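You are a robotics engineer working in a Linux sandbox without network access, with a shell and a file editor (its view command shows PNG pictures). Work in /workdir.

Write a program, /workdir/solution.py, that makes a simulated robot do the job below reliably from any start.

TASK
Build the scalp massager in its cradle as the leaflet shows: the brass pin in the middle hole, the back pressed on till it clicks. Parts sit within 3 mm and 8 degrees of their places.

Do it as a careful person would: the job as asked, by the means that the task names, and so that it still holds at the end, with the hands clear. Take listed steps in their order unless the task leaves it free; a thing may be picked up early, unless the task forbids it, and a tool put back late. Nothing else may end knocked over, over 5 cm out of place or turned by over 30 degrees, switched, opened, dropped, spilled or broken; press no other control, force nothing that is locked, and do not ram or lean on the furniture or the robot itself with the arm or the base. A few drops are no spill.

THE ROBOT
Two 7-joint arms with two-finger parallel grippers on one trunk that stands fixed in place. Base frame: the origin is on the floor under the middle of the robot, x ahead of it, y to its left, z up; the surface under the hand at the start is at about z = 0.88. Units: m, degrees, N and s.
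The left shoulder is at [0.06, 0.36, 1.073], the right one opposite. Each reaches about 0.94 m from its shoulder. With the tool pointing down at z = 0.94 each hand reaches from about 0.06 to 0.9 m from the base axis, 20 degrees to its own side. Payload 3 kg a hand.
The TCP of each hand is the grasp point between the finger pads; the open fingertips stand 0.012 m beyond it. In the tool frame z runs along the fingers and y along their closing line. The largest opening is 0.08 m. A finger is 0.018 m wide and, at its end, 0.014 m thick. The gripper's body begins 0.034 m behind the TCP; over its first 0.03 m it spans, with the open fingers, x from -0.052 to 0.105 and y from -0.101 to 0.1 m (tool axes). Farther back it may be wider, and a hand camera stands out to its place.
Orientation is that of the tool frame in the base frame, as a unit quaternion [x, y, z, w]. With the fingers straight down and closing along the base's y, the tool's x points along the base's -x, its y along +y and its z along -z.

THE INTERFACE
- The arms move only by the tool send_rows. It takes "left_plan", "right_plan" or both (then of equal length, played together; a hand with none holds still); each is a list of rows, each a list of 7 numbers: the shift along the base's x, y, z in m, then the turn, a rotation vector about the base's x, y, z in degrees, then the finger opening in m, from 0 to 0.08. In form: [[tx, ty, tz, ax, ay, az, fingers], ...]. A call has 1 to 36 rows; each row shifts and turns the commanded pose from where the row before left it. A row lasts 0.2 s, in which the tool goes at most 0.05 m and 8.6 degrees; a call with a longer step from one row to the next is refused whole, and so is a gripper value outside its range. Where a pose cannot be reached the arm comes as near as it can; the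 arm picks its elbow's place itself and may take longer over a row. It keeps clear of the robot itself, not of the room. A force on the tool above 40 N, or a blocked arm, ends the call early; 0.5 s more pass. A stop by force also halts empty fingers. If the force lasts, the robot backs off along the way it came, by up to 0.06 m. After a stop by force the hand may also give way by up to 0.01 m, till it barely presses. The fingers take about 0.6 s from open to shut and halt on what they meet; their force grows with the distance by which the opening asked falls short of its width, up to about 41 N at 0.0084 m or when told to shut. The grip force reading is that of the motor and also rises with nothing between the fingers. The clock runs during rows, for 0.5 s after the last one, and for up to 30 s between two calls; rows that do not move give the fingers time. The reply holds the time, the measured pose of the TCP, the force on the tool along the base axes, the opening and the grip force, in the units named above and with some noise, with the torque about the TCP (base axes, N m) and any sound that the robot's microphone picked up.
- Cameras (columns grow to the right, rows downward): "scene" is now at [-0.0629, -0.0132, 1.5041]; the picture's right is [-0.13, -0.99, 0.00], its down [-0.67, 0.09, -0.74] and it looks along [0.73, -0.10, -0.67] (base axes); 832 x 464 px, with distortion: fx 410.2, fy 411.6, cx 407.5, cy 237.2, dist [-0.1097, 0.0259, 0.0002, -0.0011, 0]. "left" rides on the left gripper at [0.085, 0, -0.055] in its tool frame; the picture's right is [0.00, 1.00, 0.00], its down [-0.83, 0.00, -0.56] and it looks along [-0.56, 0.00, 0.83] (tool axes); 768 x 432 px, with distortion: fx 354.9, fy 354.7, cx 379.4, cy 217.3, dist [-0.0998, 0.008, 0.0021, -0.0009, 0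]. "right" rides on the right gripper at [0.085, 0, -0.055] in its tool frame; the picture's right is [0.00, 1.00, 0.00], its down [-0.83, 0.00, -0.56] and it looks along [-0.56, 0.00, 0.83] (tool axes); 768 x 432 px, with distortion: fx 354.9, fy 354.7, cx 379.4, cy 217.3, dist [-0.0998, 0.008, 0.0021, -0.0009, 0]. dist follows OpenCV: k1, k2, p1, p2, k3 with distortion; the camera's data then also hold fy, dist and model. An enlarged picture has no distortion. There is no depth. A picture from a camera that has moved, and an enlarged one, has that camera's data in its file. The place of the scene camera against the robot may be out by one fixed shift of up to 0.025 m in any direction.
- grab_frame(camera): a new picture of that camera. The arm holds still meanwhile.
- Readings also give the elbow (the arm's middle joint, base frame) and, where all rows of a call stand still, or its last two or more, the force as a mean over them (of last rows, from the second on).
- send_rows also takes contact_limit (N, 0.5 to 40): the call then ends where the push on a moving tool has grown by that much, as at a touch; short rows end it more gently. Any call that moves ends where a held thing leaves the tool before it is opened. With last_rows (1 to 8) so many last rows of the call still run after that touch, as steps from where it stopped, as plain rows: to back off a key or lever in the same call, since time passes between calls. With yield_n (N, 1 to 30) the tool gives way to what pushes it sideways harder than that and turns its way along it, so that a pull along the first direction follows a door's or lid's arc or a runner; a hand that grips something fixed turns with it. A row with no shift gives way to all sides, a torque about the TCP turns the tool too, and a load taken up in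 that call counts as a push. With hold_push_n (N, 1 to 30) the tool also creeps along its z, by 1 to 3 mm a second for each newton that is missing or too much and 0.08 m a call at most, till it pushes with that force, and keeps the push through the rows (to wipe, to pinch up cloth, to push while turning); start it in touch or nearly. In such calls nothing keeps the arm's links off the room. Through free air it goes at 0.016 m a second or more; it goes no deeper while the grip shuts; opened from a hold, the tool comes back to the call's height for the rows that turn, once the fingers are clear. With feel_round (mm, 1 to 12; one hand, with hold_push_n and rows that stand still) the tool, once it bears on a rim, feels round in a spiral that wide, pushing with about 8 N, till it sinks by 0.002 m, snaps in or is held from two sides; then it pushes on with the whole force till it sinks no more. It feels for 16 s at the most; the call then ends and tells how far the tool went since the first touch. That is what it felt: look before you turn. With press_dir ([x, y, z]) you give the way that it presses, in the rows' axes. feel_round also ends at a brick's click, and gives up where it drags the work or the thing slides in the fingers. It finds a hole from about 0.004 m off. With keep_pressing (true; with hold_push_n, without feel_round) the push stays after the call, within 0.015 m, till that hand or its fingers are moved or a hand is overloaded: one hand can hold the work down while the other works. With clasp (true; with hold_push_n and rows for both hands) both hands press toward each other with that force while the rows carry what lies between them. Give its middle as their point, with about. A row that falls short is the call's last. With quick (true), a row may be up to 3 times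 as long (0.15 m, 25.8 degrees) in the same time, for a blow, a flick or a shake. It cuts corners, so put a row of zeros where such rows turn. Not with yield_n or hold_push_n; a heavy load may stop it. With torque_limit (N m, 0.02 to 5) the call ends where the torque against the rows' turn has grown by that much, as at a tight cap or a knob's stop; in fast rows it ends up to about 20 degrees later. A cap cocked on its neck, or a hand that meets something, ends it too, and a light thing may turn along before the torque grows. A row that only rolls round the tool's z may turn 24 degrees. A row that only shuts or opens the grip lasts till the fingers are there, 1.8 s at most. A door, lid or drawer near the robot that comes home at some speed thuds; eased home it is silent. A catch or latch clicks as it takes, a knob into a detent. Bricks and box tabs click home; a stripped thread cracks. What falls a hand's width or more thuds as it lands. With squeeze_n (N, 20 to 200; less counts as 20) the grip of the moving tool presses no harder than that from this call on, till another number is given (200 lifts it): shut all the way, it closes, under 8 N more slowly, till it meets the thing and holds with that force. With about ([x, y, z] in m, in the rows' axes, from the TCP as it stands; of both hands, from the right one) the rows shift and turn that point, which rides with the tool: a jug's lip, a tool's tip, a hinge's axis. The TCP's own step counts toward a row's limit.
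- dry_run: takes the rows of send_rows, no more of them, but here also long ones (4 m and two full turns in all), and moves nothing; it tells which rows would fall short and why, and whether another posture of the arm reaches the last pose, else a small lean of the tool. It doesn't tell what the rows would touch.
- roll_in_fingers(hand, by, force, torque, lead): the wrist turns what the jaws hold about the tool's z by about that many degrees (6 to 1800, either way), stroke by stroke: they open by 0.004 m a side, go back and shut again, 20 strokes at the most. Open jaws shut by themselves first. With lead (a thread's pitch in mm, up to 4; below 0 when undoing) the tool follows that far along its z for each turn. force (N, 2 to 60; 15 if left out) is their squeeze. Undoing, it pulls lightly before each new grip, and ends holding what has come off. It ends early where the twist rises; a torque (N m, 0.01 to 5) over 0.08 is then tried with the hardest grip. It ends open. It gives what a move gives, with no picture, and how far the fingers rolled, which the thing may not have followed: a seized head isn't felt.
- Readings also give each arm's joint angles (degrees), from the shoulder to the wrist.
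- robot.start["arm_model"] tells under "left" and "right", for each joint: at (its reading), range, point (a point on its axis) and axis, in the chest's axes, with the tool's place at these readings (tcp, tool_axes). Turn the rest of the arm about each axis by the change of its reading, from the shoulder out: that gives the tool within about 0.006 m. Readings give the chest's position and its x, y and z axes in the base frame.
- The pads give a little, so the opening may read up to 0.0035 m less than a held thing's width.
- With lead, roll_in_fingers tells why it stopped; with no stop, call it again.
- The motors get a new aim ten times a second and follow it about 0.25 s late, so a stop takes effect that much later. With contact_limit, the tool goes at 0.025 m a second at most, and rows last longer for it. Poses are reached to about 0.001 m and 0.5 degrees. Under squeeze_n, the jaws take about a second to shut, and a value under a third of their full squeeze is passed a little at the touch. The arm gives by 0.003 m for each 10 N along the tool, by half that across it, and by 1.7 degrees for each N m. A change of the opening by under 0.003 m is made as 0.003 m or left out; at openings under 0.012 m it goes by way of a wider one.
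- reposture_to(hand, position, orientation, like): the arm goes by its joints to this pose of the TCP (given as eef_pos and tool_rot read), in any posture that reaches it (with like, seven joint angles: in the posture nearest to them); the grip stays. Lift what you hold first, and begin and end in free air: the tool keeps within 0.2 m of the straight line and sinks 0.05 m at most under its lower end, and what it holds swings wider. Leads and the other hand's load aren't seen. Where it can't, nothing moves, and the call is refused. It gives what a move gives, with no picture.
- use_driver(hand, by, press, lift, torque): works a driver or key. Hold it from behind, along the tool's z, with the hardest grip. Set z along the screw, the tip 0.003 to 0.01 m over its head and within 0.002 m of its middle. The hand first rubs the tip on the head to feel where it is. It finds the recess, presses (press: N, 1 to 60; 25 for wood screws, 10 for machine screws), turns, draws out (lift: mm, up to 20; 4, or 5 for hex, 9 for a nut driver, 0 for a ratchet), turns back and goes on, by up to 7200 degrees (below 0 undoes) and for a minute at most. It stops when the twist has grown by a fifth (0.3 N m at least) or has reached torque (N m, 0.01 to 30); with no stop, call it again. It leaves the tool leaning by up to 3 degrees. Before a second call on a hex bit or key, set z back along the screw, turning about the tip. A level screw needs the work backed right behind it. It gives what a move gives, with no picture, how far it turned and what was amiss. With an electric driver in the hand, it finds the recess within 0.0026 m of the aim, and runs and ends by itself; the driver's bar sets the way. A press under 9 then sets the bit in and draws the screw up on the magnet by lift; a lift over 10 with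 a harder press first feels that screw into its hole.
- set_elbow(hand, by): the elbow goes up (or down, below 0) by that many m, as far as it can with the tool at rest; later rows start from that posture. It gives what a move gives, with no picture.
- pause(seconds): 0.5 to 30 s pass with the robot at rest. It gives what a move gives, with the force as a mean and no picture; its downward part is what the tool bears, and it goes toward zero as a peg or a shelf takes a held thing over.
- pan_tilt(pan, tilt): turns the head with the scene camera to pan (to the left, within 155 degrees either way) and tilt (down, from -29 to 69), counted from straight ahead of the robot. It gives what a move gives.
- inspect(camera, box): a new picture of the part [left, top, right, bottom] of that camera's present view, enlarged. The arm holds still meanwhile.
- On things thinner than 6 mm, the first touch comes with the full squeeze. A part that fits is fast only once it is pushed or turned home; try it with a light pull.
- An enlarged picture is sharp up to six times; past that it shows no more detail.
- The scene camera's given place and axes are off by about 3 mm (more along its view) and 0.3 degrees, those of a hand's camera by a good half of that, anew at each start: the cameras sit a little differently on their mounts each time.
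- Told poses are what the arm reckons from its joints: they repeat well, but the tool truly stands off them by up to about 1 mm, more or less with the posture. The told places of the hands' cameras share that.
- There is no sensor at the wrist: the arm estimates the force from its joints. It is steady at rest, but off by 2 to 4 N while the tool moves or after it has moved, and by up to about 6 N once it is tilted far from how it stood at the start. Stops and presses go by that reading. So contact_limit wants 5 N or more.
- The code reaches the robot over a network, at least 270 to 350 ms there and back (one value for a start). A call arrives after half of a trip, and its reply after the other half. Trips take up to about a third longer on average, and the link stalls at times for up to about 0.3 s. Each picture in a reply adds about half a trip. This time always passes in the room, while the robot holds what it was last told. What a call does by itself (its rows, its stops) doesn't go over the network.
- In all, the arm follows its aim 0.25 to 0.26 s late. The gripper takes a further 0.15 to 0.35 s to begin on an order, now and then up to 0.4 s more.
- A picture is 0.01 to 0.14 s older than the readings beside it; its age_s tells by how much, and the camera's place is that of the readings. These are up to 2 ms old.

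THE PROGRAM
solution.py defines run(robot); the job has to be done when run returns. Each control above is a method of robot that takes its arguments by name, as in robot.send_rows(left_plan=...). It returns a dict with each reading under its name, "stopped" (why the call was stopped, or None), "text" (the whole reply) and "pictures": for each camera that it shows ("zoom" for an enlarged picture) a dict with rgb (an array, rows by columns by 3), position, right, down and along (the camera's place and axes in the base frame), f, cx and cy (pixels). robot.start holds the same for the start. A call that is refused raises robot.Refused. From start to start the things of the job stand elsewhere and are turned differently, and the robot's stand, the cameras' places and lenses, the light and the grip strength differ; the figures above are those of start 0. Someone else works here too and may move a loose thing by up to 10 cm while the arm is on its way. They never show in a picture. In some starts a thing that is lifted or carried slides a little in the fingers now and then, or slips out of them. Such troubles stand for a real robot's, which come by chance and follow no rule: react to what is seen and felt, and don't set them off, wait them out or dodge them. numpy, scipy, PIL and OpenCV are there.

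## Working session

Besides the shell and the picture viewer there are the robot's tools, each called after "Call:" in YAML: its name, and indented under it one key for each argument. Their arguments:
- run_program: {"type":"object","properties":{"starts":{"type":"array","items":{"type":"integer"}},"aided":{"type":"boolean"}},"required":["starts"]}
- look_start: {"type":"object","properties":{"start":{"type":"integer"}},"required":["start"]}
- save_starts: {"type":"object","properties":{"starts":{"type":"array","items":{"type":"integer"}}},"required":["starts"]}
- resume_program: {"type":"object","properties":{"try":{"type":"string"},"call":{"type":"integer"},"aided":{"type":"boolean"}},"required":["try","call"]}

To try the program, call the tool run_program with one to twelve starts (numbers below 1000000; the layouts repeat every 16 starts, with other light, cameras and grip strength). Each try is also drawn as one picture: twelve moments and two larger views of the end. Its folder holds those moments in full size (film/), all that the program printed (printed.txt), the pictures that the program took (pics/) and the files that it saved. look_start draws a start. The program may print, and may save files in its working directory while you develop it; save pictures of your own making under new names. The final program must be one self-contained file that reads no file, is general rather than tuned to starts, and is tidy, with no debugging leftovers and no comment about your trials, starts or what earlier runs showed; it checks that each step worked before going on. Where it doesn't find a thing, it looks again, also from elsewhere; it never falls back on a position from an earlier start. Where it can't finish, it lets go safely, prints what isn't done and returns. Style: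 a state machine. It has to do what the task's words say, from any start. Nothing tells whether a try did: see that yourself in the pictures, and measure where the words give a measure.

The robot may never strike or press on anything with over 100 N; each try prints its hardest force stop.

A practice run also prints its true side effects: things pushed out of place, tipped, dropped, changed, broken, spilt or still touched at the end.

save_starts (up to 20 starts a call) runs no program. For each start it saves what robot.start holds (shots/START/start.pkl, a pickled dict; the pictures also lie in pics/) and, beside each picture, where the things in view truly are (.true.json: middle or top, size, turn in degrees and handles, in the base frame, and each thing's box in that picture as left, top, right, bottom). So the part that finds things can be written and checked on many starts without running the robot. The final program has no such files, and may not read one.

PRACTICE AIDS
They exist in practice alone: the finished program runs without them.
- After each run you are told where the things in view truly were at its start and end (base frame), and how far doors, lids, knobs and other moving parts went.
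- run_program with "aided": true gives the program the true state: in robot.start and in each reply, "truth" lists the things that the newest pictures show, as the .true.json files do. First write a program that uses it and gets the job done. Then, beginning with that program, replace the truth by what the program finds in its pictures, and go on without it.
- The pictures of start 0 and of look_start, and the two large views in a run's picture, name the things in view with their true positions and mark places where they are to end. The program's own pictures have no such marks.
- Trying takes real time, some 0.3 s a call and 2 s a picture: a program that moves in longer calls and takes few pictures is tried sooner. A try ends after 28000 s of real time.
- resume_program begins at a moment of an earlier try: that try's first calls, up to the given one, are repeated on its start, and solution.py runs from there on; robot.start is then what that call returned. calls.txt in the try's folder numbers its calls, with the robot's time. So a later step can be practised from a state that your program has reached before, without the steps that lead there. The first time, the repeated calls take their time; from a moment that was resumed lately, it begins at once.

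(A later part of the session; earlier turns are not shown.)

```bash
cd /workdir; cat dev/src/50_plan.py
```

```text
# ---------------------------------------------------------------------------------- planning

HOVER = 45 * MM
AMPLE = 4.5 * MM
STROKE = 18 * MM

Options = namedtuple("Options", "p R opening merit")
Move = namedtuple("Move", "pose opening clearance path joints")
Handle = namedtuple("Handle", "height width sideways depths tilts gaps")

PIN_HANDLE = Handle(-5, 14, (-5, 0, 5), (4.5, 8), np.arange(-50, 51, 6.25), (6, 11))
HANDLES = {BRASS: PIN_HANDLE, WOOD: PIN_HANDLE,
           DISC: Handle(-6, 11.6, (0,), (5, 8, 10), np.arange(-30, 31, 5), (12,)),
           BACK: Handle(-10, 36, (0,), (3,), np.arange(-30, 31, 5), (16,))}

# Where the pads may meet a pin, in mm: how far from its top, how far toward the top from the pads' middle,
# the pin's width there, and how much less sure such a hold is.
PIN_SPOTS = np.array([(5, 0, 14, 0.0), (5, 4, 14, 0.1), (5, -4, 14, 0.1), (5, 7, 14, 0.6), (5, -7, 14, 0.6),
                      (5, 9, 14, 1.2), (5, -9, 14, 1.2), (16, 4.5, 9, 0.5), (18, 8, 9, 0.9), (24, 8, 9, 1.8),
                      (31, 8, 9, 2.8), (37, 8, 9, 3.8)])


def options_at(points, R, in_tool, opening, merit):
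    """Poses that have the points at the given places in the tool's frame."""
    p = points - np.einsum("nij,nj->ni", R, np.stack(np.broadcast_arrays(*in_tool), -1) * np.ones((len(R), 1)))
    return Options(p, R, opening * np.ones(len(R)), merit * np.ones(len(R)))


def worth(clearance):
    """What a clearance counts for: the first two millimetres most, and nothing beyond what is ample."""
    return np.minimum(clearance, AMPLE) + np.minimum(clearance, 2 * MM)


def handle_grasps(part):
    """Grasps on a pin's head or a knob, from which the part can be set down upright."""
    handle = HANDLES[part.shape]
    heading, tilt, x, z, gap = combinations(np.arange(0, 360, 7.5), handle.tilts, handle.sideways, handle.depths, handle.gaps)
    R = turn_onto(UP, part.axis) @ attitude(heading + heading_of(part.axis), tilt)
    merit = -(0.08 * np.abs(x) + 0.15 * z + 0.012 * np.abs(tilt) + 2.0 * np.abs(R[:, 2, 1])) * MM
    return options_at(part.at(part.shape.length + handle.height * MM), R, (x * MM, 0.0, z * MM),
                      (handle.width + gap) * MM, merit)


def cross_grasps(pin):
    """Grasps across a pin, with the fingertips just past its axis or as far down as the surface under it allows."""
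    steep = abs(pin.axis[2]) > 0.8
    spots = PIN_SPOTS[PIN_SPOTS[:, 0] * MM < pin.shape.length - 5 * MM]
    flip, skew, tilt, spot, y, deep, gap = combinations(
        (0, 180), (0, 30, 60, 90, 120, 150) if steep else (0, -8, 8, -16, 16, -25, 25), (0, -12, 12, -24, 24, -36),
        range(len(spots)), (0, -1.5, 1.5), (0, 0.5, 1), (5, 9))
    from_top, lead, width, unsure = spots[spot].T
    points, R = pin.at(pin.shape.length - from_top * MM), attitude(heading_of(pin.axis) + flip + skew, tilt)
    x, skew = lead * np.sign(R[:, :, 0] @ pin.axis) * (not steep), np.abs(skew) * (not steep)
    room = (points[:, 2] - pin.skin()[:, 2].min()) / MM - 1.5 - R[:, 2, 0] * x - 9 * np.abs(R[:, 2, 0])
    z = np.clip(12 + deep * room / R[:, 2, 2], 4.0, 10.2)
    opening = (14 if steep else width) + 2 * (9 + np.abs(x)) * np.tan(np.radians(skew)) + gap
    merit = -(unsure + 0.2 * np.abs(y) + 0.1 * z + 0.7 * np.maximum(z - 7.5, 0) + 0.01 * np.abs(tilt)
              + skew * (0.11 + 0.03 * np.maximum(-lead - 3, 0)))
    return options_at(points, R, (x * MM, y * MM, z * MM), opening * MM, merit * MM)


def end_grasps(pin):
    """Grasps on the two ends of a lying pin."""
    length = pin.shape.length / MM
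    flip, skew, tilt, x, y, gap = combinations((90, 270), (0, -5, 5, -10, 10, -15, 15), (0, -8, 8, -16, 16),
                                               np.arange(-6, 6.1, 1.5), (0, -1.5, 1.5), (6, 10))
    off_middle = np.abs(x) + length / 2 * np.sin(np.radians(np.abs(skew)))
    merit = -(3.5 + 0.1 * off_middle + 0.4 * np.maximum(off_middle - 3, 0) + 0.2 * np.abs(y) + 0.02 * np.abs(tilt))
    options = options_at(pin.middle, attitude(heading_of(pin.axis) + flip + skew, tilt), (x * MM, y * MM, 7.7 * MM),
                         (length + gap) * MM, merit * MM)
    return Options(*(field[(off_middle < 9) & (abs(pin.axis[2]) < 0.3)] for field in options))


def carrying_grasps(part):
    """Grasps that serve to move a part to a roomier place."""
    if part.shape not in PINS:
        return handle_grasps(part)
    return Options(*(np.concatenate(pair) for pair in zip(cross_grasps(part), end_grasps(part))))


def sure_grasps(part):
    """The carrying grasps that hold deep and square."""
    options = carrying_grasps(part)
    return Options(*(field[options.merit > -2.8 * MM] for field in options))


def as_gripped(part, pose):
    """The part in the tool's frame once the pads have centred it and squared it up."""
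    held = part.into(pose)
    lengthwise = abs(held.axis[1]) > 0.8
    axis = unit(held.axis * ([0, 1, 0] if lengthwise else [1, 0, 1]))
    height = np.clip(([0, 0, 6 * MM] - held.foot) @ held.axis, 0, part.shape.length)
    height = part.shape.length / 2 if lengthwise else height
    return Body(part.shape, held.at(height) * [1, 0, 1] - height * axis, axis)


def grip_widths(held):
    """The least and the most that the fingers can read on a part that they hold."""
    if abs(held.axis[1]) > 0.8:
        return held.shape.length - 4 * MM, held.shape.length + 2 * MM
    width = HANDLES[held.shape].width * MM
    return (5.5 * MM if held.shape in PINS else width - 3 * MM), width + 1.5 * MM


class Planner:
    """Chooses poses and routes for one arm."""

    def __init__(self, arm, bench):
        self.arm, self.kinematics, self.bench = arm, arm.kinematics, bench

    def within_reach(self, pose, spare=20 * MM):
        """The pose, drawn toward the shoulder as far as is needed."""
        inward = unit((self.kinematics.shoulder - pose.p) * [1, 1, 0])
        for _ in range(2):
            pose = Pose(pose.p + inward * max(spare - self.kinematics.spare_reach(*pose), 0.0), pose.R)
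        return pose

    def route(self, joints, start, goal, held=None, then=()):
        """A path up, over all things and down to the goal, with the joints at its end; or None."""
        top = COUNTER_HEIGHT + 0.15 if self.bench is None else self.bench.top

        def aloft(pose):
            below = pose.p[2] - ROUGH_HAND.placed(*pose, 0.08)[:, 2].min()
            if held is not None:
                below = max(below, np.linalg.norm(held.skin(10 * MM), axis=1).max())
            return raised(pose, max(top + 18 * MM + below - pose.p[2], 0.0))

        first, last = self.within_reach(aloft(start)), self.within_reach(aloft(goal))
        for windings in (0, -1, 1):
            across = [self.within_reach(pose) for pose in line(first, last, windings)]
            if self.bench and min(self.bench.leaflet.distance(ROUGH_HAND.placed(*pose, 0.08)).min() for pose in across) < 0:
                continue
            path = line(start, first) + across + line(last, goal)
            followed = self.kinematics.follow(joints, path + list(then))
            if followed is not None and self.stays_inside(followed[1]):
                return path, followed[0]
        return None

    def stays_inside(self, places):
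        """Whether the elbow stays near the shoulder's side and the wrist near the board; walls may stand beside."""
        outward = np.sign(self.kinematics.shoulder[1]) * (places[:, Kinematics.ELBOW, 1] - self.kinematics.shoulder[1])
        if outward.max() > max(outward[0] + 5 * MM, 35 * MM):
            return False
        if self.bench is None:
            return True
        x, y, _ = self.bench.board.local(places[:, Kinematics.WRIST]).T
        return not ((x > -BOARD_HALF[0] - 0.07) & (np.abs(y) > BOARD_HALF[1] + 0.15)).any()

    def ranked(self, options, things, least):
        """The options that the hand fits into with the least clearance or more, best first."""
        spare = np.minimum(*(self.kinematics.spare_reach(options.p + lift * UP, options.R) for lift in (0.0, HOVER)))
        usable = np.flatnonzero((spare > 4 * MM) & (options.R[:, 2, 2] < -0.58))
        merit = options.merit + 0.04 * np.minimum(spare, 50 * MM)
        bound = np.full(len(merit), -1.0)
        for batch in np.array_split(usable, len(usable) // 500 + 1):
            points = ROUGH_HAND.placed(options.p[batch], options.R[batch], options.opening[batch])
            bound[batch] = self.bench.clearance(points, things)
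            maybe_tall = (self.bench.clutter.beside(points) < 5 * MM) & (points[..., 2] < self.bench.board.counter + 0.1)
            merit[batch] -= 1.5 * MM * maybe_tall.any(-1)
        promise = worth(bound) + merit
        order = [i for i in np.argsort(-promise) if bound[i] >= least][:1200]
        waiting = []
        for batch in (order[first:first + 12] for first in range(0, len(order), 12)):
            while waiting and -waiting[0][0] > promise[batch[0]] - 0.3 * MM:
                yield heapq.heappop(waiting)[1:]
            points = FINE_HAND.placed(options.p[batch], options.R[batch], options.opening[batch])
            gaps = np.minimum(*(self.bench.clearance(points + lift * UP, things) for lift in (0.0, 12 * MM)))
            for i, gap in zip(batch, gaps):
                if gap >= least:
                    heapq.heappush(waiting, (-worth(gap) - merit[i], i, gap))
        yield from (entry[1:] for entry in sorted(waiting))

    def moves(self, joints, start, options, things, least, held=None, tries=14):
        """The best options that the arm can get to in a sound posture; each path ends above its pose."""
        tried = []
        for i, gap in self.ranked(options, things, least):
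            pose = Pose(options.p[i], options.R[i])
            if alike(Pose(options.p[tried], options.R[tried]), pose, 55 * MM, 14).any():
                continue
            tried.append(i)
            found = self.route(joints, start, raised(pose, HOVER), held, then=line(raised(pose, HOVER), pose))
            if found and self.is_sound(found[1]):
                yield Move(pose, options.opening[i], gap, *found)
            if len(tried) == tries:
                return

    def is_sound(self, joints):
        """Whether the wrist is well bent and high enough, and every joint well clear of its stops."""
        wrist = self.kinematics.forward(joints)[1][Kinematics.WRIST]
        return (abs(joints[Kinematics.WRIST]) > np.radians(15) and wrist[2] > self.bench.board.counter + 0.13
                and self.kinematics.spare_turn(joints).min() > 14)

    def setting(self, joints, start, held, without=None):
        """The move that sets a held part into a free seat, or None. A part yet to be taken needs more room."""
        seats = self.bench.free_seats(held.shape)
        is_pin = held.shape in PINS
        seat, heading, depth = combinations(range(len(seats)), np.arange(0, 360, 10), (8, 5.5, 3) if is_pin else (0,))
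        feet = np.array([each.foot for each in seats])[seat]
        if is_pin:
            feet = feet + np.outer(held.shape.length - PIN_HEAD - depth * MM, self.bench.head.axis)
        R = yaw(heading) @ turn_onto(TOOL_DOWN @ held.axis, UP) @ TOOL_DOWN
        options = options_at(feet, R, held.foot, (HANDLES[held.shape].width + 8) * MM,
                             (0.3 * depth + 0.2 * likeness_of_turns(R, start.R)) * MM)
        least = (1.2 if without is None else 2.2) * MM
        return next(self.moves(joints, start, options, self.bench.things(without), least, held), None)

    def laying(self, joints, start, held, without=None):
        """The move that lays a held part on the board, if possible so that it can be set in from there; or None."""
        moves = self.layings(joints, start, held, without)
        first = next(moves, None)
        if first is None or without is not None:
            return first
        for move in itertools.chain([first], moves):
            laid = self.bench.board.lay(held.out_of(move.pose))
            after = Planner(self.arm, self.bench.with_part(laid))
            if after.grasp(move.joints, move.pose, laid, handle_grasps(laid), after.setting, 3.5 * MM):
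                return move
        return first

    def layings(self, joints, start, held, without):
        """Moves that lay a held part on a roomy bit of the board, the most promising first."""
        bench, board = self.bench, self.bench.board
        things = bench.things(without)
        tilts = np.arange(-48, 41, 2.0)
        slopes = np.degrees(np.arcsin((attitude(0, tilts) @ held.axis)[:, 2]))
        tilt = tilts[(np.abs(slopes - (PIN_SLOPE if held.shape in PINS else 90)) + 0.2 * np.abs(tilts)).argmin()]
        opening = grip_widths(held)[1] + 6 * MM
        skin = held.skin(6 * MM)
        lowest = min((skin @ attitude(0, tilt).T)[:, 2].min() - 0.7 * MM,
                     ROUGH_HAND.placed(np.zeros(3), attitude(0, tilt), opening)[:, 2].min() - 1.2 * MM)
        x, y, heading = combinations(np.arange(-120, 61, 20) * MM, np.arange(-120, 121, 20) * MM, np.arange(0, 360, 22.5))
        R = attitude(heading, tilt)
        p = board.place(x, y, -lowest)
        room = bench.clearance(skin @ np.swapaxes(R, 1, 2) + p[:, None] + 4 * MM * UP, things)
        room[board.outside(p + R @ held.middle) > -held.shape.length / 2 - 6 * MM] = -1.0
        merit = 0.3 * room - 0.004 * np.hypot(x + 0.08, y)
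        if held.shape in PINS:
            again = attitude(np.degrees(np.arctan2(*(R @ held.axis).T[1::-1])), -45)
            head = p + R @ held.at(held.shape.length - PIN_HEAD / 2)
            points = ROUGH_HAND.placed(head + 6 * MM * UP, again, np.full(len(R), 0.03))
            merit += bench.clearance(points, things) + 3 * MM * np.array([self.suits(Pose(*pose)) for pose in zip(head, again)])
        keep = room > 6 * MM
        options = Options(p[keep], R[keep], np.full(keep.sum(), opening), merit[keep])
        return self.moves(joints, start, options, things, 2 * MM, held, tries=24)

    def stroke(self, joints, start, pin, tried):
        """The move that puts the shut fingertips on a pin, and the shift that draws it into more room; or None."""
        others = self.bench.things(without=pin)
        skin = pin.skin(4 * MM) + 3 * MM * UP
        ways = direction(np.arange(0, 360, 30)) * STROKE
        room = np.mean([self.bench.clearance(skin + share * ways[:, None], others) for share in (0.3, 0.6, 1.0)], 0)
        room -= [3 * MM * sum(np.linalg.norm(way - each) < STROKE / 4 for each in tried) for way in ways]
        heading, height, x, y = combinations(np.arange(0, 360, 15), np.array([5, 16, 26]) * MM, (0, -6, 6), (0, -10, 10))
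        spots = pin.at(pin.shape.length - height) + np.outer(np.where(height < PIN_HEAD, 7, 4.5) * MM, UP)
        options = options_at(spots, attitude(heading), (x * MM, y * MM, PAD_END), 0.0,
                             -0.1 * height - 0.1 * MM * np.hypot(x, y))
        points = ROUGH_HAND.placed(options.p, options.R, options.opening)
        free = pin.distance(points).min(1) > -1 * MM
        for way in ways[np.argsort(-room)[:6]]:
            keep = free & (np.minimum(*(self.bench.clearance(points + share * way, others) for share in (0.5, 1))) > 1 * MM)
            move = next(self.moves(joints, start, Options(*(field[keep] for field in options)), others, 1 * MM), None)
            if move is not None:
                return move, way
        return None

    def suits(self, pose):
        """From 0 to 1, how well a pose that leans its fingers sideways suits the arm."""
        lean = unit(pose.R[:2, 2])
        outward = unit((pose.p - self.kinematics.shoulder)[:2])
        heading = attitude_angles(pose.R)[0] * np.sign(self.kinematics.shoulder[1])
        return float(-0.3 < lean @ outward < 0.6 and heading < 30 and self.kinematics.spare_reach(*pose) > 30 * MM)

    def grasp(self, joints, start, part, options, then, least, failed=()):
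        """The best grasp after which the move 'then' can be made, or None. Grasps like failed ones come last."""
        options.merit[:] += 0.1 * MM * likeness_of_turns(options.R, start.R)
        for pose in failed:
            options.merit[alike(options, pose, 8 * MM, 11)] -= 3 * MM
        others = self.bench.bodies(without=part)
        room = min(distance_to(others, part.skin()).min(), 0.0) - 1.5 * MM
        for move in itertools.islice(self.moves(joints, start, options, self.bench.things(), least, tries=24), 8):
            held = as_gripped(part, move.pose)
            if distance_to(others, held.out_of(move.pose).skin()).min() > room and then(move.joints, move.pose, held, part):
                return move
        return None
```

```bash
cd /workdir; cat dev/src/60_job.py
```

```text
# ---------------------------------------------------------------------------------- the job

STEPS = (BRASS, WOOD, DISC, BACK)
COUNTS = {BRASS: 1, WOOD: 6, DISC: 1, BACK: 1}

# The camera's place over the board in m, then the tool's heading and tilt; mirrored for the right arm.
SURVEY_VIEWS = [((-0.20, 0.03, 0.27), 0, 0), ((0.00, 0.24, 0.27), -90, -10), ((0.07, 0.08, 0.29), 180, -34),
                ((-0.02, -0.11, 0.29), 170, -34), ((-0.11, 0.08, 0.29), 180, -34)]
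MORE_VIEWS = [((-0.22, 0.20, 0.27), -150, -34), ((0.10, 0.22, 0.24), -120, -20), ((-0.21, -0.10, 0.28), -30, -25),
              ((0.00, 0.00, 0.22), -45, -30), ((-0.08, 0.14, 0.20), -45, -25)]


class Job:
    """The state machine. Each state is a method that returns the next state, or None at the end."""
    MOST_SETBACKS = 20
    MOST_SHIFTS = 20

    def __init__(self, robot):
        self.robot = robot
        readings = dict(robot.start)
        self.arms = {side: Arm(robot, side, readings) for side in ("left", "right")}
        self.arm = self.arms["left"]
        self.board = self.bench = None
        self.part = self.move = self.held = self.after_pick = None
        self.passed = set()
        self.clicked = False
        self.failed_grasps = []
        self.wanted, self.strokes = [], []
        self.setbacks = self.shifts = self.vain_looks = self.vain_grasps = 0
        self.in_doubt = False

    def run(self):
        state = self.find_board
        while state is not None:
            try:
                LOG('>', state.__name__)
                state = state()
            except (Setback, self.robot.Refused) as trouble:
                print(f"Setback: {trouble}")
                self.setbacks += 1
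                self.in_doubt = True
                if state in (self.finish, self.give_up):
                    return
                state = self.recover if self.setbacks <= self.MOST_SETBACKS else self.give_up

    # ------------------------------------------------------------------ helpers

    @property
    def planner(self):
        return Planner(self.arm, self.bench)

    def travel(self, arm, goal, held=None):
        planner = Planner(arm, self.bench)
        arm.raise_elbow()
        found = planner.route(arm.joints, arm.aim, planner.within_reach(goal), held)
        if found is not None:
            arm.go(found[0])
        return found is not None

    def park(self, arm):
        """Takes an arm back far enough for the other one to work; it turns outward only once it is well back."""
        rest = Pose(arm.kinematics.shoulder + [0.30, 0.0, 0.13], attitude(0))
        x, y, z = arm.aim.p
        if x > rest.p[0] + 0.1 and y / rest.p[1] > 0.6:
            self.travel(arm, Pose(np.array([rest.p[0] + 0.09, 0.95 * y, z]), arm.aim.R))
        if not alike(arm.aim, rest, 0.01, 10) and not self.travel(arm, rest):
            self.unwind(arm, rest)
        arm.set_fingers(0.08)

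    def unwind(self, arm, goal=None):
        """Brings an arm into a plain posture at a goal, or else high over the board's near edge."""
        arm.go(line(arm.aim, Planner(arm, self.bench).within_reach(raised(arm.aim, max(1.1 - arm.aim.p[2], 0.0)))))
        arm.reposture(goal or Pose(self.board.place(-0.12, 0.25 * arm.kinematics.shoulder[1], 0.25), attitude(0)))

    def take_views(self, places):
        arm, views = self.arm, []
        mirror = np.sign(arm.kinematics.shoulder[1])
        for (x, y, z), heading, tilt in places:
            R = attitude(self.board.heading + mirror * heading, tilt)
            if self.travel(arm, Pose(self.board.place(x, mirror * y, z) - R @ CAMERA_PLACE, R)):
                if arm.opening < 0.08:
                    arm.set_fingers(0.08)
                views.append(arm.picture())
        if len(views) < 3:
            self.unwind(arm)
            raise Setback("the hand could not get to the places to look from")
        return views

    def switch_to(self, arm):
        self.park(self.arm)
        self.arm = arm
        return self.survey

    @property
    def other_arm(self):
        return next(arm for arm in self.arms.values() if arm is not self.arm)

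    def step(self):
        """The shape whose turn it is. A step that was checked and is now covered by a later part stays done."""
        bench = self.bench
        on_head = [part for part in bench.parts if part not in bench.loose() or part in bench.strays()]
        covers = max((STEPS.index(part.shape) for part in on_head if part.shape not in PINS), default=0)
        for index, shape in enumerate(STEPS[:-1]):
            if bench.free_seats(shape) and not (index < covers and shape in self.passed):
                self.passed -= set(STEPS[index:])
                return shape
            self.passed.add(shape)
        return BACK

    def look_at_held(self):
        """The held part in the tool's frame, as the hand's camera sees it."""
        arm, held = self.arm, self.held
        if not arm.holds(held):
            raise Setback(f"the {held.shape.name} is no longer in the fingers")
        frame = held.out_of(arm.pose).skin(10 * MM)
        view = arm.picture(np.vstack([frame + 14 * MM * way for way in np.vstack([np.eye(3), -np.eye(3)])]))
        view.into_tool()
        others = [body.into(view.tool) for body in self.bench.bodies()]
        seen = fit(held, [view], others, (2.5, 2, 1.5, 1, 0.8), leeway(np.array([1.0, 0.7, 1.0]) * MM, (1.5, 4, 1.5)))
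        score = support(seen, [view], others)
        LOG('held', round(score, 2), np.round((seen.foot - held.foot) / MM, 1), np.round((seen.top - held.top) / MM, 1))
        if score > 0.7:
            return seen
        results = [(score, seen)]
        grip = np.array([0.0, 0.0, 5 * MM])
        for slide, degrees in itertools.product((0, -5 * MM, 5 * MM), (0, -12, 12, -25, 25, -40, 40)):
            turn = spin([0.0, np.radians(degrees), 0.0])
            guess = Body(held.shape, grip + turn @ (held.foot - grip) + slide * held.axis, turn @ held.axis)
            spread = leeway(np.array([4.0, 0.7, 4.0]) * MM, (2, 10, 2))
            guess = fit(guess, [view], others, (5, 4, 3, 2), spread, by_colour=True)
            guess = fit(guess, [view], others, (2, 1.5, 1, 0.8), spread)
            results.append((support(guess, [view], others) - 0.05, guess))
        score, seen = max(results, key=lambda result: result[0])
        LOG('held again', round(score, 2), np.round((seen.foot - held.foot) / MM, 1), np.round((seen.top - held.top) / MM, 1))
        return seen if score > 0.4 else None

    def look_at_head(self):
        """Looks into the head, finds it and its holes anew and checks the parts that should sit in it."""
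        arm, bench = self.arm, self.bench
        now = attitude_angles(arm.aim.R)[0]
        for heading in (now, now - 60, now + 60, now + 180):
            R = attitude(heading, -14)
            eye = bench.head.at(HEAD_FLOOR + (0.04 if self.part.shape is BACK else 0.0)) - 0.17 * R @ CAMERA_LOOK
            if self.travel(arm, Pose(eye - R @ CAMERA_PLACE, R), self.held):
                break
        else:
            raise Setback("the hand could not get above the head")
        if self.held is None:
            arm.set_fingers(0.08)
        view = arm.picture()
        inside = [part for part in bench.parts if part not in bench.loose()]
        carried = [] if self.held is None else [self.held.out_of(arm.pose)]
        shift = register(view, bench.board.landmarks, [bench.head, *bench.parts, *carried], (3, 2, 1.5, 1.5), leeway(1.5 * MM, 0.02))
        LOG('view shift', np.round(shift[:3] / MM, 1))
        cover = next((part for part in inside if part.shape is BACK), bench.head)
        seen = fit(cover, [view], bench.bodies(without=cover) + carried, (3, 2, 1.5, 1.2),
                   leeway(np.array([2.0, 2.0, 0.1]) * MM, 0.2))
        bench.head = bench.head.moved(seen.middle - cover.middle)
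        if all(part.shape in PINS for part in inside + carried):
            bench.heading = hole_heading(bench.head, [view], bench.heading + np.arange(-12, 12.1, 0.5))
        LOG('head', np.round(bench.board.local(bench.head.foot) / MM, 1), bench.heading)
        for part in inside:
            seat = min(bench.seats(part.shape), key=lambda seat: np.linalg.norm(seat.foot - part.foot))
            others = bench.bodies(without=part) + carried
            seen = fit(seat, [view], others, (2, 1.5, 1.2), leeway(0.7 * MM, 1.0))
            score = support(seen, [view], others)
            LOG(' ', part.shape.name, round(score, 2), np.round((seen.top - seat.top) / MM, 1))
            if score != HIDDEN and (score < 0.33 or not bench.sits(seen, seat)):
                raise Setback(f"a {part.shape.name} does not show in its place")
            bench.parts[bench.parts.index(part)] = seat

    # ------------------------------------------------------------------ states

    def find_board(self):
        """Looks for the board with the head's camera; if need be, with both hands out of the way and the head turned."""
        middle = np.array([0.65, 0.0, COUNTER_HEIGHT + BOARD_THICKNESS])
        self.park(self.other_arm)
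        for pan, tilt in ((None, None), (0, 45), (25, 45), (-25, 45), (0, 62), (0, 28)):
            if pan is not None:
                self.park(self.arm)
                self.robot.pan_tilt(pan=pan, tilt=tilt)
            view = View(self.robot.grab_frame(camera="scene")["pictures"]["scene"])
            score, board = spot_board(view, middle, 0.45, 4 * MM, range(-45, 46, 3))
            LOG('spot', round(float(score), 2), np.round(board.middle / MM), board.heading)
            if score > 0.36:
                self.board = board
                return self.survey
        print("The parts board is not in sight.")
        return self.give_up

    def survey(self):
        """Looks at the board from several sides and finds every part afresh."""
        arm, board = self.arm, self.board
        views = self.take_views(SURVEY_VIEWS + (MORE_VIEWS if self.in_doubt else []))
        if self.bench is None:
            score, board = max((spot_board(view, board.middle, 0.05, 2 * MM, board.heading + np.arange(-5, 6))
                                for view in views[2:]), key=lambda result: result[0])
            if score < 0.36:
                self.board = None
                raise Setback("the hand's camera does not show the board")
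        sideways = 10 * MM if self.bench is None else 1.5 * MM
        self.board = board = calibrate(arm, views, board, leeway((sideways, sideways, 0.7 * MM), (1e-3, 1e-3, 3)))
        arm.board_colour = np.median([board_colour(view, board) for view in views], 0)
        head = fit(Body(HEAD, board.middle + HEAD_LIFT * UP), views, board.landmarks, (3, 2, 1.5, 1.5),
                   leeway(np.array([2.0, 2.0, 0.3]) * MM, 0.5))
        bench = Bench(board, None, head, hole_heading(head, views, np.arange(-5, 65, 0.5)), [])
        search = Search(views, board, head)
        bench.parts += search.find(BACK, 1, bench.seats(BACK) if DISC in self.passed else ())
        bench.parts += search.find(DISC, 1, bench.seats(DISC))
        for shape in PINS:
            standing = [Body(shape, stand.foot) for stand in board.stands]
            in_holes = [Body(shape, seat.top - shape.length * seat.axis, seat.axis)
                        for seat in bench.seats(BRASS) + bench.seats(WOOD)]
            bench.parts += search.find(shape, COUNTS[shape], in_holes + standing)
        bench.clutter = Clutter(views, board, bench.parts)
        self.bench = bench
        LOG('board', np.round(board.middle / MM, 1), 'camera', np.round(arm.camera_error[0] / MM, 1), len(bench.parts))
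        return self.choose

    def choose(self):
        """Decides which parts are wanted next: those astray in the head, else those whose turn it is."""
        bench, shape = self.bench, self.step()
        if shape is BACK and self.clicked:
            return self.finish
        wanted = bench.strays() or bench.loose(shape) or [part for part in bench.parts if part.shape is shape is BACK]
        self.wanted = sorted(wanted, key=lambda part: (-round(part.axis[2]), np.linalg.norm(part.middle - bench.head.foot)))
        if not wanted:
            print(f"No {shape.name} is in sight; looking again.")
            return self.look_again
        self.arm.raise_elbow()
        return self.nudge if self.vain_grasps >= 3 and wanted[0].shape in PINS else self.plan_grasp

    def look_again(self):
        """Looks from more places, then with the other hand."""
        self.vain_looks += 1
        self.in_doubt = True
        if self.vain_looks > 3:
            return self.give_up
        return self.survey if self.vain_looks == 1 else self.switch_to(self.other_arm)

    def plan_grasp(self):
        """Finds a grasp: to set a part in at once, else to lay it elsewhere, else to make room for it."""
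        bench, wanted, shape = self.bench, self.wanted, self.step()
        due = [part for part in wanted if part.shape is shape and len(bench.strays()) < 2]
        near = [part for part in bench.loose() if part not in wanted
                and min(np.linalg.norm(part.middle - each.middle) for each in wanted) < 0.07]
        for least, parts, grasps in [(1.8, due, handle_grasps), (1.8, wanted, sure_grasps), (0.7, due, handle_grasps),
                                     (0.7, wanted, carrying_grasps), (1.5, near, carrying_grasps),
                                     (-0.7, wanted, carrying_grasps)]:
            setting = grasps is handle_grasps
            for part, arm in itertools.product(parts, (self.arm, self.other_arm)):
                if arm is not self.arm and part.shape in PINS and least > 1 or not setting and self.shifts >= self.MOST_SHIFTS:
                    continue
                planner = Planner(arm, bench)
                move = planner.grasp(arm.joints, arm.aim, part, grasps(part), planner.setting if setting else planner.laying,
                                     least * MM, self.failed_grasps)
                if move is not None:
                    if arm is not self.arm:
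                        return self.switch_to(arm)
                    self.part, self.move, self.after_pick = part, move, self.set_in if setting else self.lay_down
                    LOG('take', part.shape.name, np.round(bench.board.local(part.middle) / MM), self.after_pick.__name__,
                        np.round(attitude_angles(move.pose.R)), round(move.opening / MM), round(move.clearance / MM, 1),
                        np.round(np.degrees(move.joints)))
                    return self.pick
        print(f"The {wanted[0].shape.name} lies where neither hand can take it.")
        return self.nudge

    def nudge(self):
        """Draws a pin out of a tight spot, with the shut fingertips resting lightly on it."""
        arm = self.arm
        self.vain_grasps = 0
        strokes = (self.planner.stroke(arm.joints, arm.aim, part, self.strokes) for part in self.wanted if part.shape in PINS)
        move, way = next(filter(None, strokes), (None, None))
        if move is None or self.shifts >= self.MOST_SHIFTS:
            return self.look_again
        self.shifts += 1
        self.strokes.append(way)
        LOG('take nudge', np.round(self.board.local(move.pose.p) / MM), np.round(attitude_angles(move.pose.R)), np.round(way / MM))
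        arm.set_fingers(0.0, squeeze_n=30)
        arm.go(move.path)
        left = arm.lower(raised(move.pose, -1.8 * MM), 8 * MM)
        LOG('nudge down', round(left / MM, 1), np.round(arm.force, 1))
        if left < 4 * MM:
            stop = arm.send([Pose(arm.aim.p + way * k / 8, arm.aim.R) for k in range(1, 9)], contact_limit=12.0)
            LOG('nudged', stop, np.round(arm.force, 1))
        arm.lift(raised(arm.aim, HOVER))
        self.in_doubt = True
        return self.survey

    def pick(self):
        """Checks from just above that the part is still there, takes it and lifts it."""
        arm, bench, part, move = self.arm, self.bench, self.part, self.move
        arm.opening = move.opening
        arm.go(move.path)
        view = arm.picture()
        others = bench.bodies(without=part)
        seen = fit(part, [view], others, (2.5, 2, 1.5, 1.2), leeway(np.array([1.5, 1.5, 0.2]) * MM, 1.0))
        score = support(seen, [view], others)
        shift = (seen.middle - part.middle) * [1, 1, 0] * (score > 0.35)
        LOG('hover', round(score, 2), np.round(shift / MM, 1), 'lag', np.round((arm.pose.p - arm.aim.p) / MM, 1))
        self.failed_grasps.append(move.pose)
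        self.vain_grasps += 1
        if HIDDEN < score <= 0.35 and not self.in_doubt or np.linalg.norm(shift) > 3.5 * MM:
            raise Setback(f"the {part.shape.name} is not where it was seen")
        goal = raised(Pose(move.pose.p + shift, move.pose.R), -0.6 * MM * (self.after_pick == self.lay_down))
        left = arm.lower(goal, 25 * MM)
        LOG('down', round(left / MM, 1), 'lag', np.round((arm.pose.p - goal.p) / MM, 1), np.round(arm.force, 1))
        if left > 2.0 * MM:
            raise Setback(f"the fingers met something above the {part.shape.name}")
        held = as_gripped(part.moved(shift), arm.pose)
        arm.set_fingers(0.0, squeeze_n=200 if part.shape is BACK else 30)
        LOG('width', arm.width)
        if not arm.holds(held):
            arm.set_fingers(move.opening)
            raise Setback(f"the fingers did not close on the {part.shape.name}")
        self.held = held
        bench.parts.remove(part)
        if arm.lift(raised(goal, HOVER)) > 0 or not arm.holds(held):
            raise Setback(f"the {part.shape.name} did not come up")
        self.failed_grasps.pop()
        self.in_doubt, self.strokes = False, []
        self.vain_looks = self.vain_grasps = 0
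        return self.after_pick

    def hover_with_part(self, plan, must_see):
        """Carries the held part to just above where a plan puts it. Gives the move, fitted to how it is held."""
        arm = self.arm
        for _ in range(4):
            arm.raise_elbow()
            move = plan(arm.joints, arm.aim, self.held)
            if move is None:
                return None
            arm.go(move.path)
            planned, seen = self.held, self.look_at_held()
            if seen is None:
                return None if must_see else move
            self.held = seen
            if seen.offset_from(planned) < 3 * MM:
                target = planned.out_of(move.pose)
                R = turn_onto(move.pose.R @ seen.axis, target.axis) @ move.pose.R
                pose = Pose(target.foot - R @ seen.foot, R)
                arm.go(line(arm.aim, raised(pose, HOVER)))
                return move._replace(pose=pose)
        return None

    def let_go(self, opening):
        arm = self.arm
        arm.set_fingers(opening)
        self.held = None
        arm.lift(raised(arm.aim, HOVER))

    def set_in(self):
        """Lowers the held part into its seat."""
        arm, bench, shape = self.arm, self.bench, self.held.shape
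        for _ in range(3):
            move = self.hover_with_part(self.planner.setting, must_see=True)
            if move is None:
                break
            LOG('set', np.round(attitude_angles(move.pose.R)), round(move.clearance / MM, 1), np.round(np.degrees(arm.joints)),
                'lag', np.round((arm.pose.p - arm.aim.p) / MM, 1))
            goal = move.pose if shape in PINS else raised(move.pose, -0.5 * MM)
            left = arm.lower(goal, (12 if shape in PINS else 17) * MM)
            if not arm.holds(self.held):
                raise Setback(f"the {shape.name} is no longer in the fingers")
            placed = self.held.out_of(arm.pose)
            seat = min(bench.free_seats(shape), key=lambda seat: np.linalg.norm((seat.foot - placed.foot)[:2]))
            LOG('in', round(left / MM, 1), 'lag', np.round((arm.pose.p - goal.p) / MM, 1), np.round(arm.force, 1))
            PROBE(self, placed, seat)
            sunk = (bench.head.at(HEAD_FLOOR) - placed.foot)[2] > 2.5 * MM
            if left < (4.0 if shape is BACK else 2.5) * MM or shape in PINS and sunk:
                self.part, self.move = seat, move
                return self.press if shape is BACK else self.release
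            print(f"The {shape.name} met something {left / MM:.0f} mm short of its goal; looking again.")
            arm.lift(raised(move.pose, HOVER))
            self.look_at_head()
        return self.lay_down

    def release(self):
        """Lets the part go and checks that it sits in its place."""
        self.let_go(self.move.opening)
        self.bench.parts.append(self.part)
        self.look_at_head()
        last_pin = self.part.shape is WOOD and not self.bench.free_seats(WOOD)
        return self.survey if last_pin else self.choose

    def press(self):
        """Presses the back straight down, a little harder each time, till it clicks."""
        arm = self.arm
        arm.go([raised(arm.aim, 2 * MM)])
        arm.heard, unloaded = "", arm.force[2]
        for _ in range(20):
            stop = arm.send([raised(arm.aim, -k * 0.5 * MM) for k in (1, 2, 2, 2)], give=20 * MM)
            LOG('press', np.round(arm.force, 1), round(arm.pose.p[2] / MM, 1), arm.heard, stop)
            self.clicked = "snap" in arm.heard or "click" in arm.heard
            if self.clicked or stop or arm.force[2] - unloaded > 33:
                break
        arm.go([arm.pose])
        if not self.clicked:
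            self.let_go(self.move.opening)
            raise Setback("the back did not click")
        return self.release

    def lay_down(self):
        """Lays the held part on a roomy bit of the board, to take it afresh from there."""
        self.shifts += 1
        move = self.hover_with_part(self.planner.laying, must_see=False)
        if move is None:
            self.unwind(self.arm)
            raise Setback(f"there was no way to lay the {self.held.shape.name} down")
        left = self.arm.lower(move.pose, 8 * MM)
        LOG('laid', round(left / MM, 1), np.round(self.bench.board.local(move.pose.p) / MM), np.round(attitude_angles(move.pose.R)))
        self.let_go(move.opening)
        return self.survey

    def recover(self):
        """Gets the hand out of whatever it is in, and goes on from what is there."""
        arm = self.arm
        arm.settle()
        if arm.width < 4 * MM:
            self.held = None
        if self.board is None:
            return self.find_board
        if arm.aim.p[2] < self.board.height + 0.1:
            arm.lift(self.planner.within_reach(raised(arm.aim, HOVER), 3 * MM))
        return self.survey if self.held is None else self.lay_down

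    def finish(self):
        print("The massager is built and its back has clicked home.")
        self.park(self.arm)
        return None

    def give_up(self):
        """Says what is left to do, sets down what the hand holds and takes the hand away."""
        first = STEPS.index(self.step()) if self.bench else 0
        print("Not done: " + ", ".join(shape.name for shape in STEPS[first:]) + ".")
        if self.held is not None:
            self.arm.creep(raised(self.arm.aim, self.board.counter - self.arm.aim.p[2]), 2 * MM, limit=6.0)
            self.let_go(self.arm.width + 8 * MM)
        self.park(self.arm)
        return None


def PROBE(job, placed, seat):
    pass


def run(robot):
    Job(robot).run()
```

```bash
cd /workdir; cat dev/brief.sh; ls runs/018_start2; cut -c1-170 runs/018_start2/log.txt | grep -v -E "usual|^[0-9.]+ [0-9]+   +(wooden|brass) pin [0-9]" | head -150
```

```text
#!/bin/bash
# essential lines of run folders
for d in "$@"; do echo "== $d"; grep -E "take |PRINT|!!|held again|laid|Trace|Error|NOTE" $d/log.txt | grep -v -E "take .*\[ *-?(30|90)\. 1(10|65)\. +(18|21|22)\.\] set_in|the force on the tool changed|!! +snap" | sed -E 's/\. +/ /g; s/\[ +/[/g; s/\.\]/]/g; s/wooden pin/wood/; s/; the commanded pose.*//' | cut -c1-${W:-130}; grep -o -E "the (left|right) [a-z ]+ (leant|hit|struck|touched|pressed|bumped)[^|]*" $d/detail.txt | sort | uniq -c; done
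calls.txt
detail.txt
film
film.png
log.txt
pics
printed.txt
solution.py
state014.pkl
state031.pkl
state062.pkl
0 0 > find_board
4.5 4 spot 0.51 [716.  54. 892.] 0
4.5 4 > survey
26.8 14 back 2329 [0.67, 0.67]
26.8 14 pressure disc 6441 [0.79, 0.79]
26.8 14 wooden pin 205 [0.89, 0.36, 0.31, 0.41]
26.8 14 board [733.8  44.5 891.7] camera [ 3.6 -1.2 -5. ] 9
26.8 14 > choose
26.8 14 > plan_grasp
26.8 14 take brass pin [-30. 110.  18.] set_in [-168.   -0.   -0.] 25 5.6 [   1.   32.   20.   96.  -14.   54. -142.]
26.8 14 > pick
42.4 16 hover 0.49 [-0.1 -0.1  0. ] lag [0. 0. 0.]
50.0 18 down 0.0 lag [-0.3 -0.2 -0.6] [-2.3 -0.8  0.5]
51.8 19 width 0.013
55.5 20 > set_in
59.7 22 held 0.66 [ 0.1 -0.1 -0.6] [-0.8  0.2 -0.6]
59.7 22 held again 0.71 [-0.3 -0.1  0.1] [-2.3  0.4  0.1]
62.6 23 set [-170.    3.    1.] 10.1 [  10.   44.   22.   64.  -13.   76. -140.] lag [0. 0. 0.]
68.5 25 in 0.0 lag [ 0.3 -0.2  1.1] [-2.2  1.  -0.2]
68.5 26    TRUE part-est [2.9 0.8 1.5] tilt 3 head-est [1.3 0.6 0. ] -90.0 est part-seat [ 0.4 -0.2 21.1]
68.5 26 > release
78.4 31 view shift [-0.  -0.4 -0.2]
78.4 31 head [ 0.3 -0.2 31.7] 29.5
78.4 31 > choose
78.4 31 > plan_grasp
78.4 31 take wooden pin [ 30. 110.  22.] set_in [-167.   -0.   -0.] 25 5.4 [   3.   43.   19.   78.  -15.   62. -143.]
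78.4 31 > pick
85.0 33 hover 0.5 [-0.5 -0.   0. ] lag [0. 0. 0.]
92.6 35 down 0.0 lag [ 0.1  0.5 -0.8] [-2.2 -0.9  1.4]
94.2 36 width 0.0132
97.9 37 > set_in
101.3 38 NOTE drop [17. 12.  0.] 1.0
102.8 39 PRINT Setback: test drop
102.8 39 > recover
104.6 40 > survey
152.6 62 back 2434 [0.66, 0.66]
152.6 62 pressure disc 5945 [0.79, 0.79]
152.6 62 wooden pin 199 [0.87, 0.29]
152.6 62 wooden pin 179 [0.7, 0.48, 0.32, 0.59, 0.57, 0.57, 0.43, 0.48, 0.33, 0.33, 0.48, -1.0]
152.6 62 board [733.9  44.6 891.7] camera [ 3.6 -1.4 -4.9] 9
152.6 62 > choose
152.6 62 > plan_grasp
152.6 62 take wooden pin [ 6. 14. 45.] lay_down [-31.  12.   0.] 34 -0.2 [14. 40. 12. 82. -8. 47. -4.]
152.6 62 > pick
180.1 64 hover 0.64 [0.1 0.  0. ] lag [0. 0. 0.]
187.9 66 down 0.0 lag [-0.3 -0.1  1.3] [-1.6  0.4  1.6]
189.9 67 width 0.013
193.5 68 PRINT Setback: the wooden pin did not come up
193.5 68 > recover
199.2 70 > lay_down
205.5 71 PRINT Setback: the left arm was stopped on its way (it fell short of its goal)
205.5 71 > recover
211.0 73 > lay_down
215.2 74 PRINT Setback: the wooden pin is no longer in the fingers
215.2 74 > recover
220.7 76 > lay_down
225.1 77 PRINT Setback: the wooden pin is no longer in the fingers
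225.1 77 > recover
230.5 79 > lay_down
234.6 80 PRINT Setback: the wooden pin is no longer in the fingers
234.6 80 > recover
240.0 82 > lay_down
244.1 83 PRINT Setback: the wooden pin is no longer in the fingers
244.1 83 > recover
249.6 85 > lay_down
253.6 86 PRINT Setback: the wooden pin is no longer in the fingers
253.6 86 > recover
259.1 88 > lay_down
263.3 89 PRINT Setback: the wooden pin is no longer in the fingers
263.3 89 > recover
268.7 91 > lay_down
272.8 92 PRINT Setback: the wooden pin is no longer in the fingers
272.8 92 > recover
278.3 94 > lay_down
282.4 95 PRINT Setback: the wooden pin is no longer in the fingers
282.4 95 > recover
288.0 97 > lay_down
292.3 98 PRINT Setback: the wooden pin is no longer in the fingers
292.3 98 > recover
297.8 100 > lay_down
301.8 101 PRINT Setback: the wooden pin is no longer in the fingers
301.8 101 > recover
307.3 103 > lay_down
311.4 104 PRINT Setback: the wooden pin is no longer in the fingers
311.4 104 > recover
316.9 106 > lay_down
320.9 107 PRINT Setback: the wooden pin is no longer in the fingers
320.9 107 > recover
326.4 109 > lay_down
330.5 110 PRINT Setback: the wooden pin is no longer in the fingers
330.5 110 > recover
335.9 112 > lay_down
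340.0 113 PRINT Setback: the wooden pin is no longer in the fingers
340.0 113 > recover
345.6 115 > lay_down
349.7 116 PRINT Setback: the wooden pin is no longer in the fingers
349.7 116 > recover
355.2 118 > lay_down
359.3 119 PRINT Setback: the wooden pin is no longer in the fingers
359.3 119 > recover
364.8 121 > lay_down
369.0 122 PRINT Setback: the wooden pin is no longer in the fingers
369.0 122 > recover
374.6 124 > lay_down
378.9 125 PRINT Setback: the wooden pin is no longer in the fingers
378.9 125 > give_up
378.9 125 PRINT Not done: wooden pin, pressure disc, back.
380.7 126    !! stopped in row 4 (left hand): the force on the tool changed by as much as w None
```

```bash
cd /workdir; grep -E "^[0-9.]+ (6[4-9]|7[0-4]) " runs/018_start2/detail.txt | cut -c1-700; cat dev/pic.py; cat dev/mont.py; ls runs/018_start2/pics | head -50; ls runs/018_start2/film
```

```text
180.1 64   CALL grab_frame 0 {'camera': 'left'} taken
180.1 64 hover 0.64 [0.1 0.  0. ] lag [0. 0. 0.]
183.2 65   CALL send_rows 8 {'contact_limit': 7.0} t: 183.2 | left_eef_pos: [0.7607, 0.0559, 0.9701] | left_tool_rot: [0.267, 0.958, -0.028, 0.103] | left_ft_force: [-2.6, -0.8, 2.1] | left_wrist_torque: [0.13, -0.24, 0.07] | left_grip_width: 0.0338 | left_finger_force: 0.1 | left_joint angles: [12.6, 38.8, 13.8, 81.4, -9.1, 48.7, -3.3] | left_elbow: [0.31, 0.284, 1.2689] | left joints allow a turn about the tool's z of: [220.0, -140.0]
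187.9 66   CALL send_rows 19 {'contact_limit': 6.0} t: 187.9 | left_eef_pos: [0.7604, 0.0551, 0.9468] | left_tool_rot: [0.263, 0.959, -0.027, 0.103] | left_ft_force: [-1.6, 0.4, 1.6] | left_wrist_torque: [0.04, -0.04, 0.1] | left_grip_width: 0.034 | left_finger_force: 0.4 | left_joint angles: [13.1, 40.4, 13.3, 82.3, -9.5, 46.3, -2.5] | left_elbow: [0.3151, 0.2811, 1.262] | left joints allow a turn about the tool's z of: [220.0, -140.0]
187.9 66 down 0.0 lag [-0.3 -0.1  1.3] [-1.6  0.4  1.6]
189.9 67   CALL send_rows 1 {'squeeze_n': 30} t: 189.9 | left_eef_pos: [0.7643, 0.0625, 0.9488] | left_tool_rot: [0.27, 0.958, -0.027, 0.097] | left_ft_force: [2.2, 11.8, 2.6] | left_mean force: [2.26, 7.25, 2.09] | left_wrist_torque: [0.0, -0.15, -0.49] | left_grip_width: 0.013 | left_finger_force: 24.1 | left_joint angles: [12.4, 40.7, 13.5, 81.1, -9.4, 47.8, -4.0] | left_elbow: [0.317, 0.2841, 1.2601] | left joints allow a turn about the tool's z of: [220.0, -140.0]
189.9 67 width 0.013
193.5 68   CALL send_rows 14 {'contact_limit': 15.0} t: 193.5 | left_eef_pos: [0.7608, 0.0547, 0.9919] | left_tool_rot: [0.263, 0.959, -0.025, 0.1] | left_ft_force: [-1.6, -0.6, -2.0] | left_wrist_torque: [0.01, -0.18, -0.12] | left_grip_width: 0.0047 | left_finger_force: 24.2 | left_joint angles: [13.0, 37.7, 13.7, 79.7, -8.8, 51.8, -2.9] | left_elbow: [0.306, 0.2829, 1.2741] | left joints allow a turn about the tool's z of: [220.0, -130.0]
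193.5 68 PRINT Setback: the wooden pin did not come up
193.5 68 > recover
195.5 69   CALL pause 0 {'seconds': 1.0} t: 195.5 | left_eef_pos: [0.7607, 0.0548, 0.9918] | left_tool_rot: [0.263, 0.959, -0.025, 0.1] | left_ft_force: [-1.6, -0.6, -1.9] | left_mean force: [-1.68, -0.63, -1.92] | left_wrist_torque: [0.02, -0.18, -0.12] | left_grip_width: 0.0047 | left_finger_force: 24.3 | left_joint angles: [13.0, 37.7, 13.7, 79.7, -8.8, 51.8, -2.9] | left_elbow: [0.306, 0.2829, 1.2741]
199.2 70   CALL send_rows 14 {'contact_limit': 15.0} t: 199.2 | left_eef_pos: [0.7605, 0.0544, 1.0371] | left_tool_rot: [0.264, 0.959, -0.026, 0.1] | left_ft_force: [-1.4, -1.3, -0.6] | left_wrist_torque: [0.19, -0.09, -0.23] | left_grip_width: 0.0047 | left_finger_force: 24.1 | left_joint angles: [13.0, 35.6, 14.1, 76.5, -8.2, 57.1, -3.3] | left_elbow: [0.298, 0.284, 1.2833] | left joints allow a turn about the tool's z of: [220.0, -130.0]
199.2 70 > lay_down
205.5 71   CALL send_rows 21 {} t: 205.5 | left_eef_pos: [0.6518, 0.0404, 0.9603] | left_tool_rot: [-0.377, 0.915, 0.048, 0.133] | left_ft_force: [-7.1, -3.6, 8.9] | left_wrist_torque: [0.14, -0.38, -0.12] | left_grip_width: 0.0045 | left_finger_force: 22.8 | left_joint angles: [33.6, 26.0, -2.5, 100.8, -18.9, 50.2, 88.0] | left_elbow: [0.2391, 0.2449, 1.3209] | left joints allow a turn about the tool's z of: [310.0, -70.0]
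205.5 71 PRINT Setback: the left arm was stopped on its way (it fell short of its goal)
205.5 71 > recover
207.3 72   CALL pause 0 {'seconds': 1.0} t: 207.3 | left_eef_pos: [0.6518, 0.0406, 0.9601] | left_tool_rot: [-0.378, 0.915, 0.049, 0.132] | left_ft_force: [-8.8, -3.0, 9.8] | left_mean force: [-8.28, -3.17, 9.54] | left_wrist_torque: [0.15, -0.37, -0.08] | left_grip_width: 0.0045 | left_finger_force: 22.4 | left_joint angles: [33.6, 26.1, -2.5, 100.7, -18.9, 50.3, 88.0] | left_elbow: [0.2391, 0.2449, 1.3209]
211.0 73   CALL send_rows 14 {'contact_limit': 15.0} t: 211.0 | left_eef_pos: [0.6532, 0.0442, 1.0004] | left_tool_rot: [-0.379, 0.915, 0.052, 0.128] | left_ft_force: [-1.0, -0.7, -2.0] | left_wrist_torque: [0.03, -0.25, -0.31] | left_grip_width: 0.0045 | left_finger_force: 22.8 | left_joint angles: [33.3, 23.3, -2.2, 98.6, -17.8, 55.4, 86.1] | left_elbow: [0.23, 0.252, 1.33] | left joints allow a turn about the tool's z of: [310.0, -40.0]
211.0 73 > lay_down
215.2 74   CALL send_rows 11 {} t: 215.2 | left_eef_pos: [0.6537, 0.0436, 0.9565] | left_tool_rot: [-0.378, 0.915, 0.051, 0.132] | left_ft_force: [-5.2, 0.1, 5.8] | left_wrist_torque: [-0.04, -0.35, -0.1] | left_grip_width: 0.0045 | left_finger_force: 22.4 | left_joint angles: [33.5, 26.4, -2.7, 100.6, -18.9, 50.2, 87.9] | left_elbow: [0.241, 0.2451, 1.3191] | left joints allow a turn about the tool's z of: [310.0, -70.0]
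215.2 74       rest [-0.2 -1.1  2.6] [-0.1 -0.4 -0.2]
215.2 74 PRINT Setback: the wooden pin is no longer in the fingers
215.2 74 > recover
import sys,glob,re,os
def pics(d):
    calls=[int(l.split()[0]) for l in open(d+'/calls.txt') if re.search('grab_frame|inspect',l)]
    files=[f for f in sorted(glob.glob(d+'/pics/*.png'),key=lambda f:int(os.path.basename(f).split('_')[0])) if not os.path.basename(f).startswith('000_')]
    assert len(calls)==len(files),(len(calls),len(files))
    return dict(zip(calls,files))
if __name__=='__main__':
    m=pics(sys.argv[1]); print(*[m[max(c for c in m if c<=int(a))] for a in sys.argv[2:]])
import sys, cv2, numpy as np
out=sys.argv[1]; cols=int(sys.argv[2]); sc=float(sys.argv[3]); fs=sys.argv[4:]
ims=[cv2.imread(f) for f in fs]
H=max(i.shape[0] for i in ims); W=max(i.shape[1] for i in ims)
tiles=[]
for f,i in zip(fs,ims):
    t=np.zeros((H,W,3),np.uint8); t[:i.shape[0],:i.shape[1]]=i
    t=cv2.resize(t,None,fx=sc,fy=sc,interpolation=cv2.INTER_AREA)
    cv2.putText(t,f.split('/')[-1][:-4],(4,14),0,0.5,(0,255,255),1); tiles.append(t)
while len(tiles)%cols: tiles.append(tiles[0]*0)
cv2.imwrite(out,np.vstack([np.hstack(tiles[k:k+cols]) for k in range(0,len(tiles),cols)]))
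000_left.json
000_left.png
000_right.json
000_right.png
000_scene.json
000_scene.png
004_scene.json
004_scene.png
006_left.json
006_left.png
009_left.json
009_left.png
012_left.json
012_left.png
014_left.json
014_left.png
017_left.json
017_left.png
020_left.json
020_left.png
028_zoom.json
028_zoom.png
034_left.json
034_left.png
040_left.json
040_left.png
043_left.json
043_left.png
057_left.json
057_left.png
060_left.json
060_left.png
062_left.json
062_left.png
065_left.json
065_left.png
067_left.json
067_left.png
070_left.json
070_left.png
073_left.json
073_left.png
076_left.json
076_left.png
078_left.json
078_left.png
080_left.json
080_left.png
083_left.json
083_left.png
00_0s.png
01_19s.png
02_50s.png
03_68s.png
04_93s.png
05_111s.png
06_146s.png
07_206s.png
08_244s.png
09_288s.png
10_340s.png
11_393s.png
```

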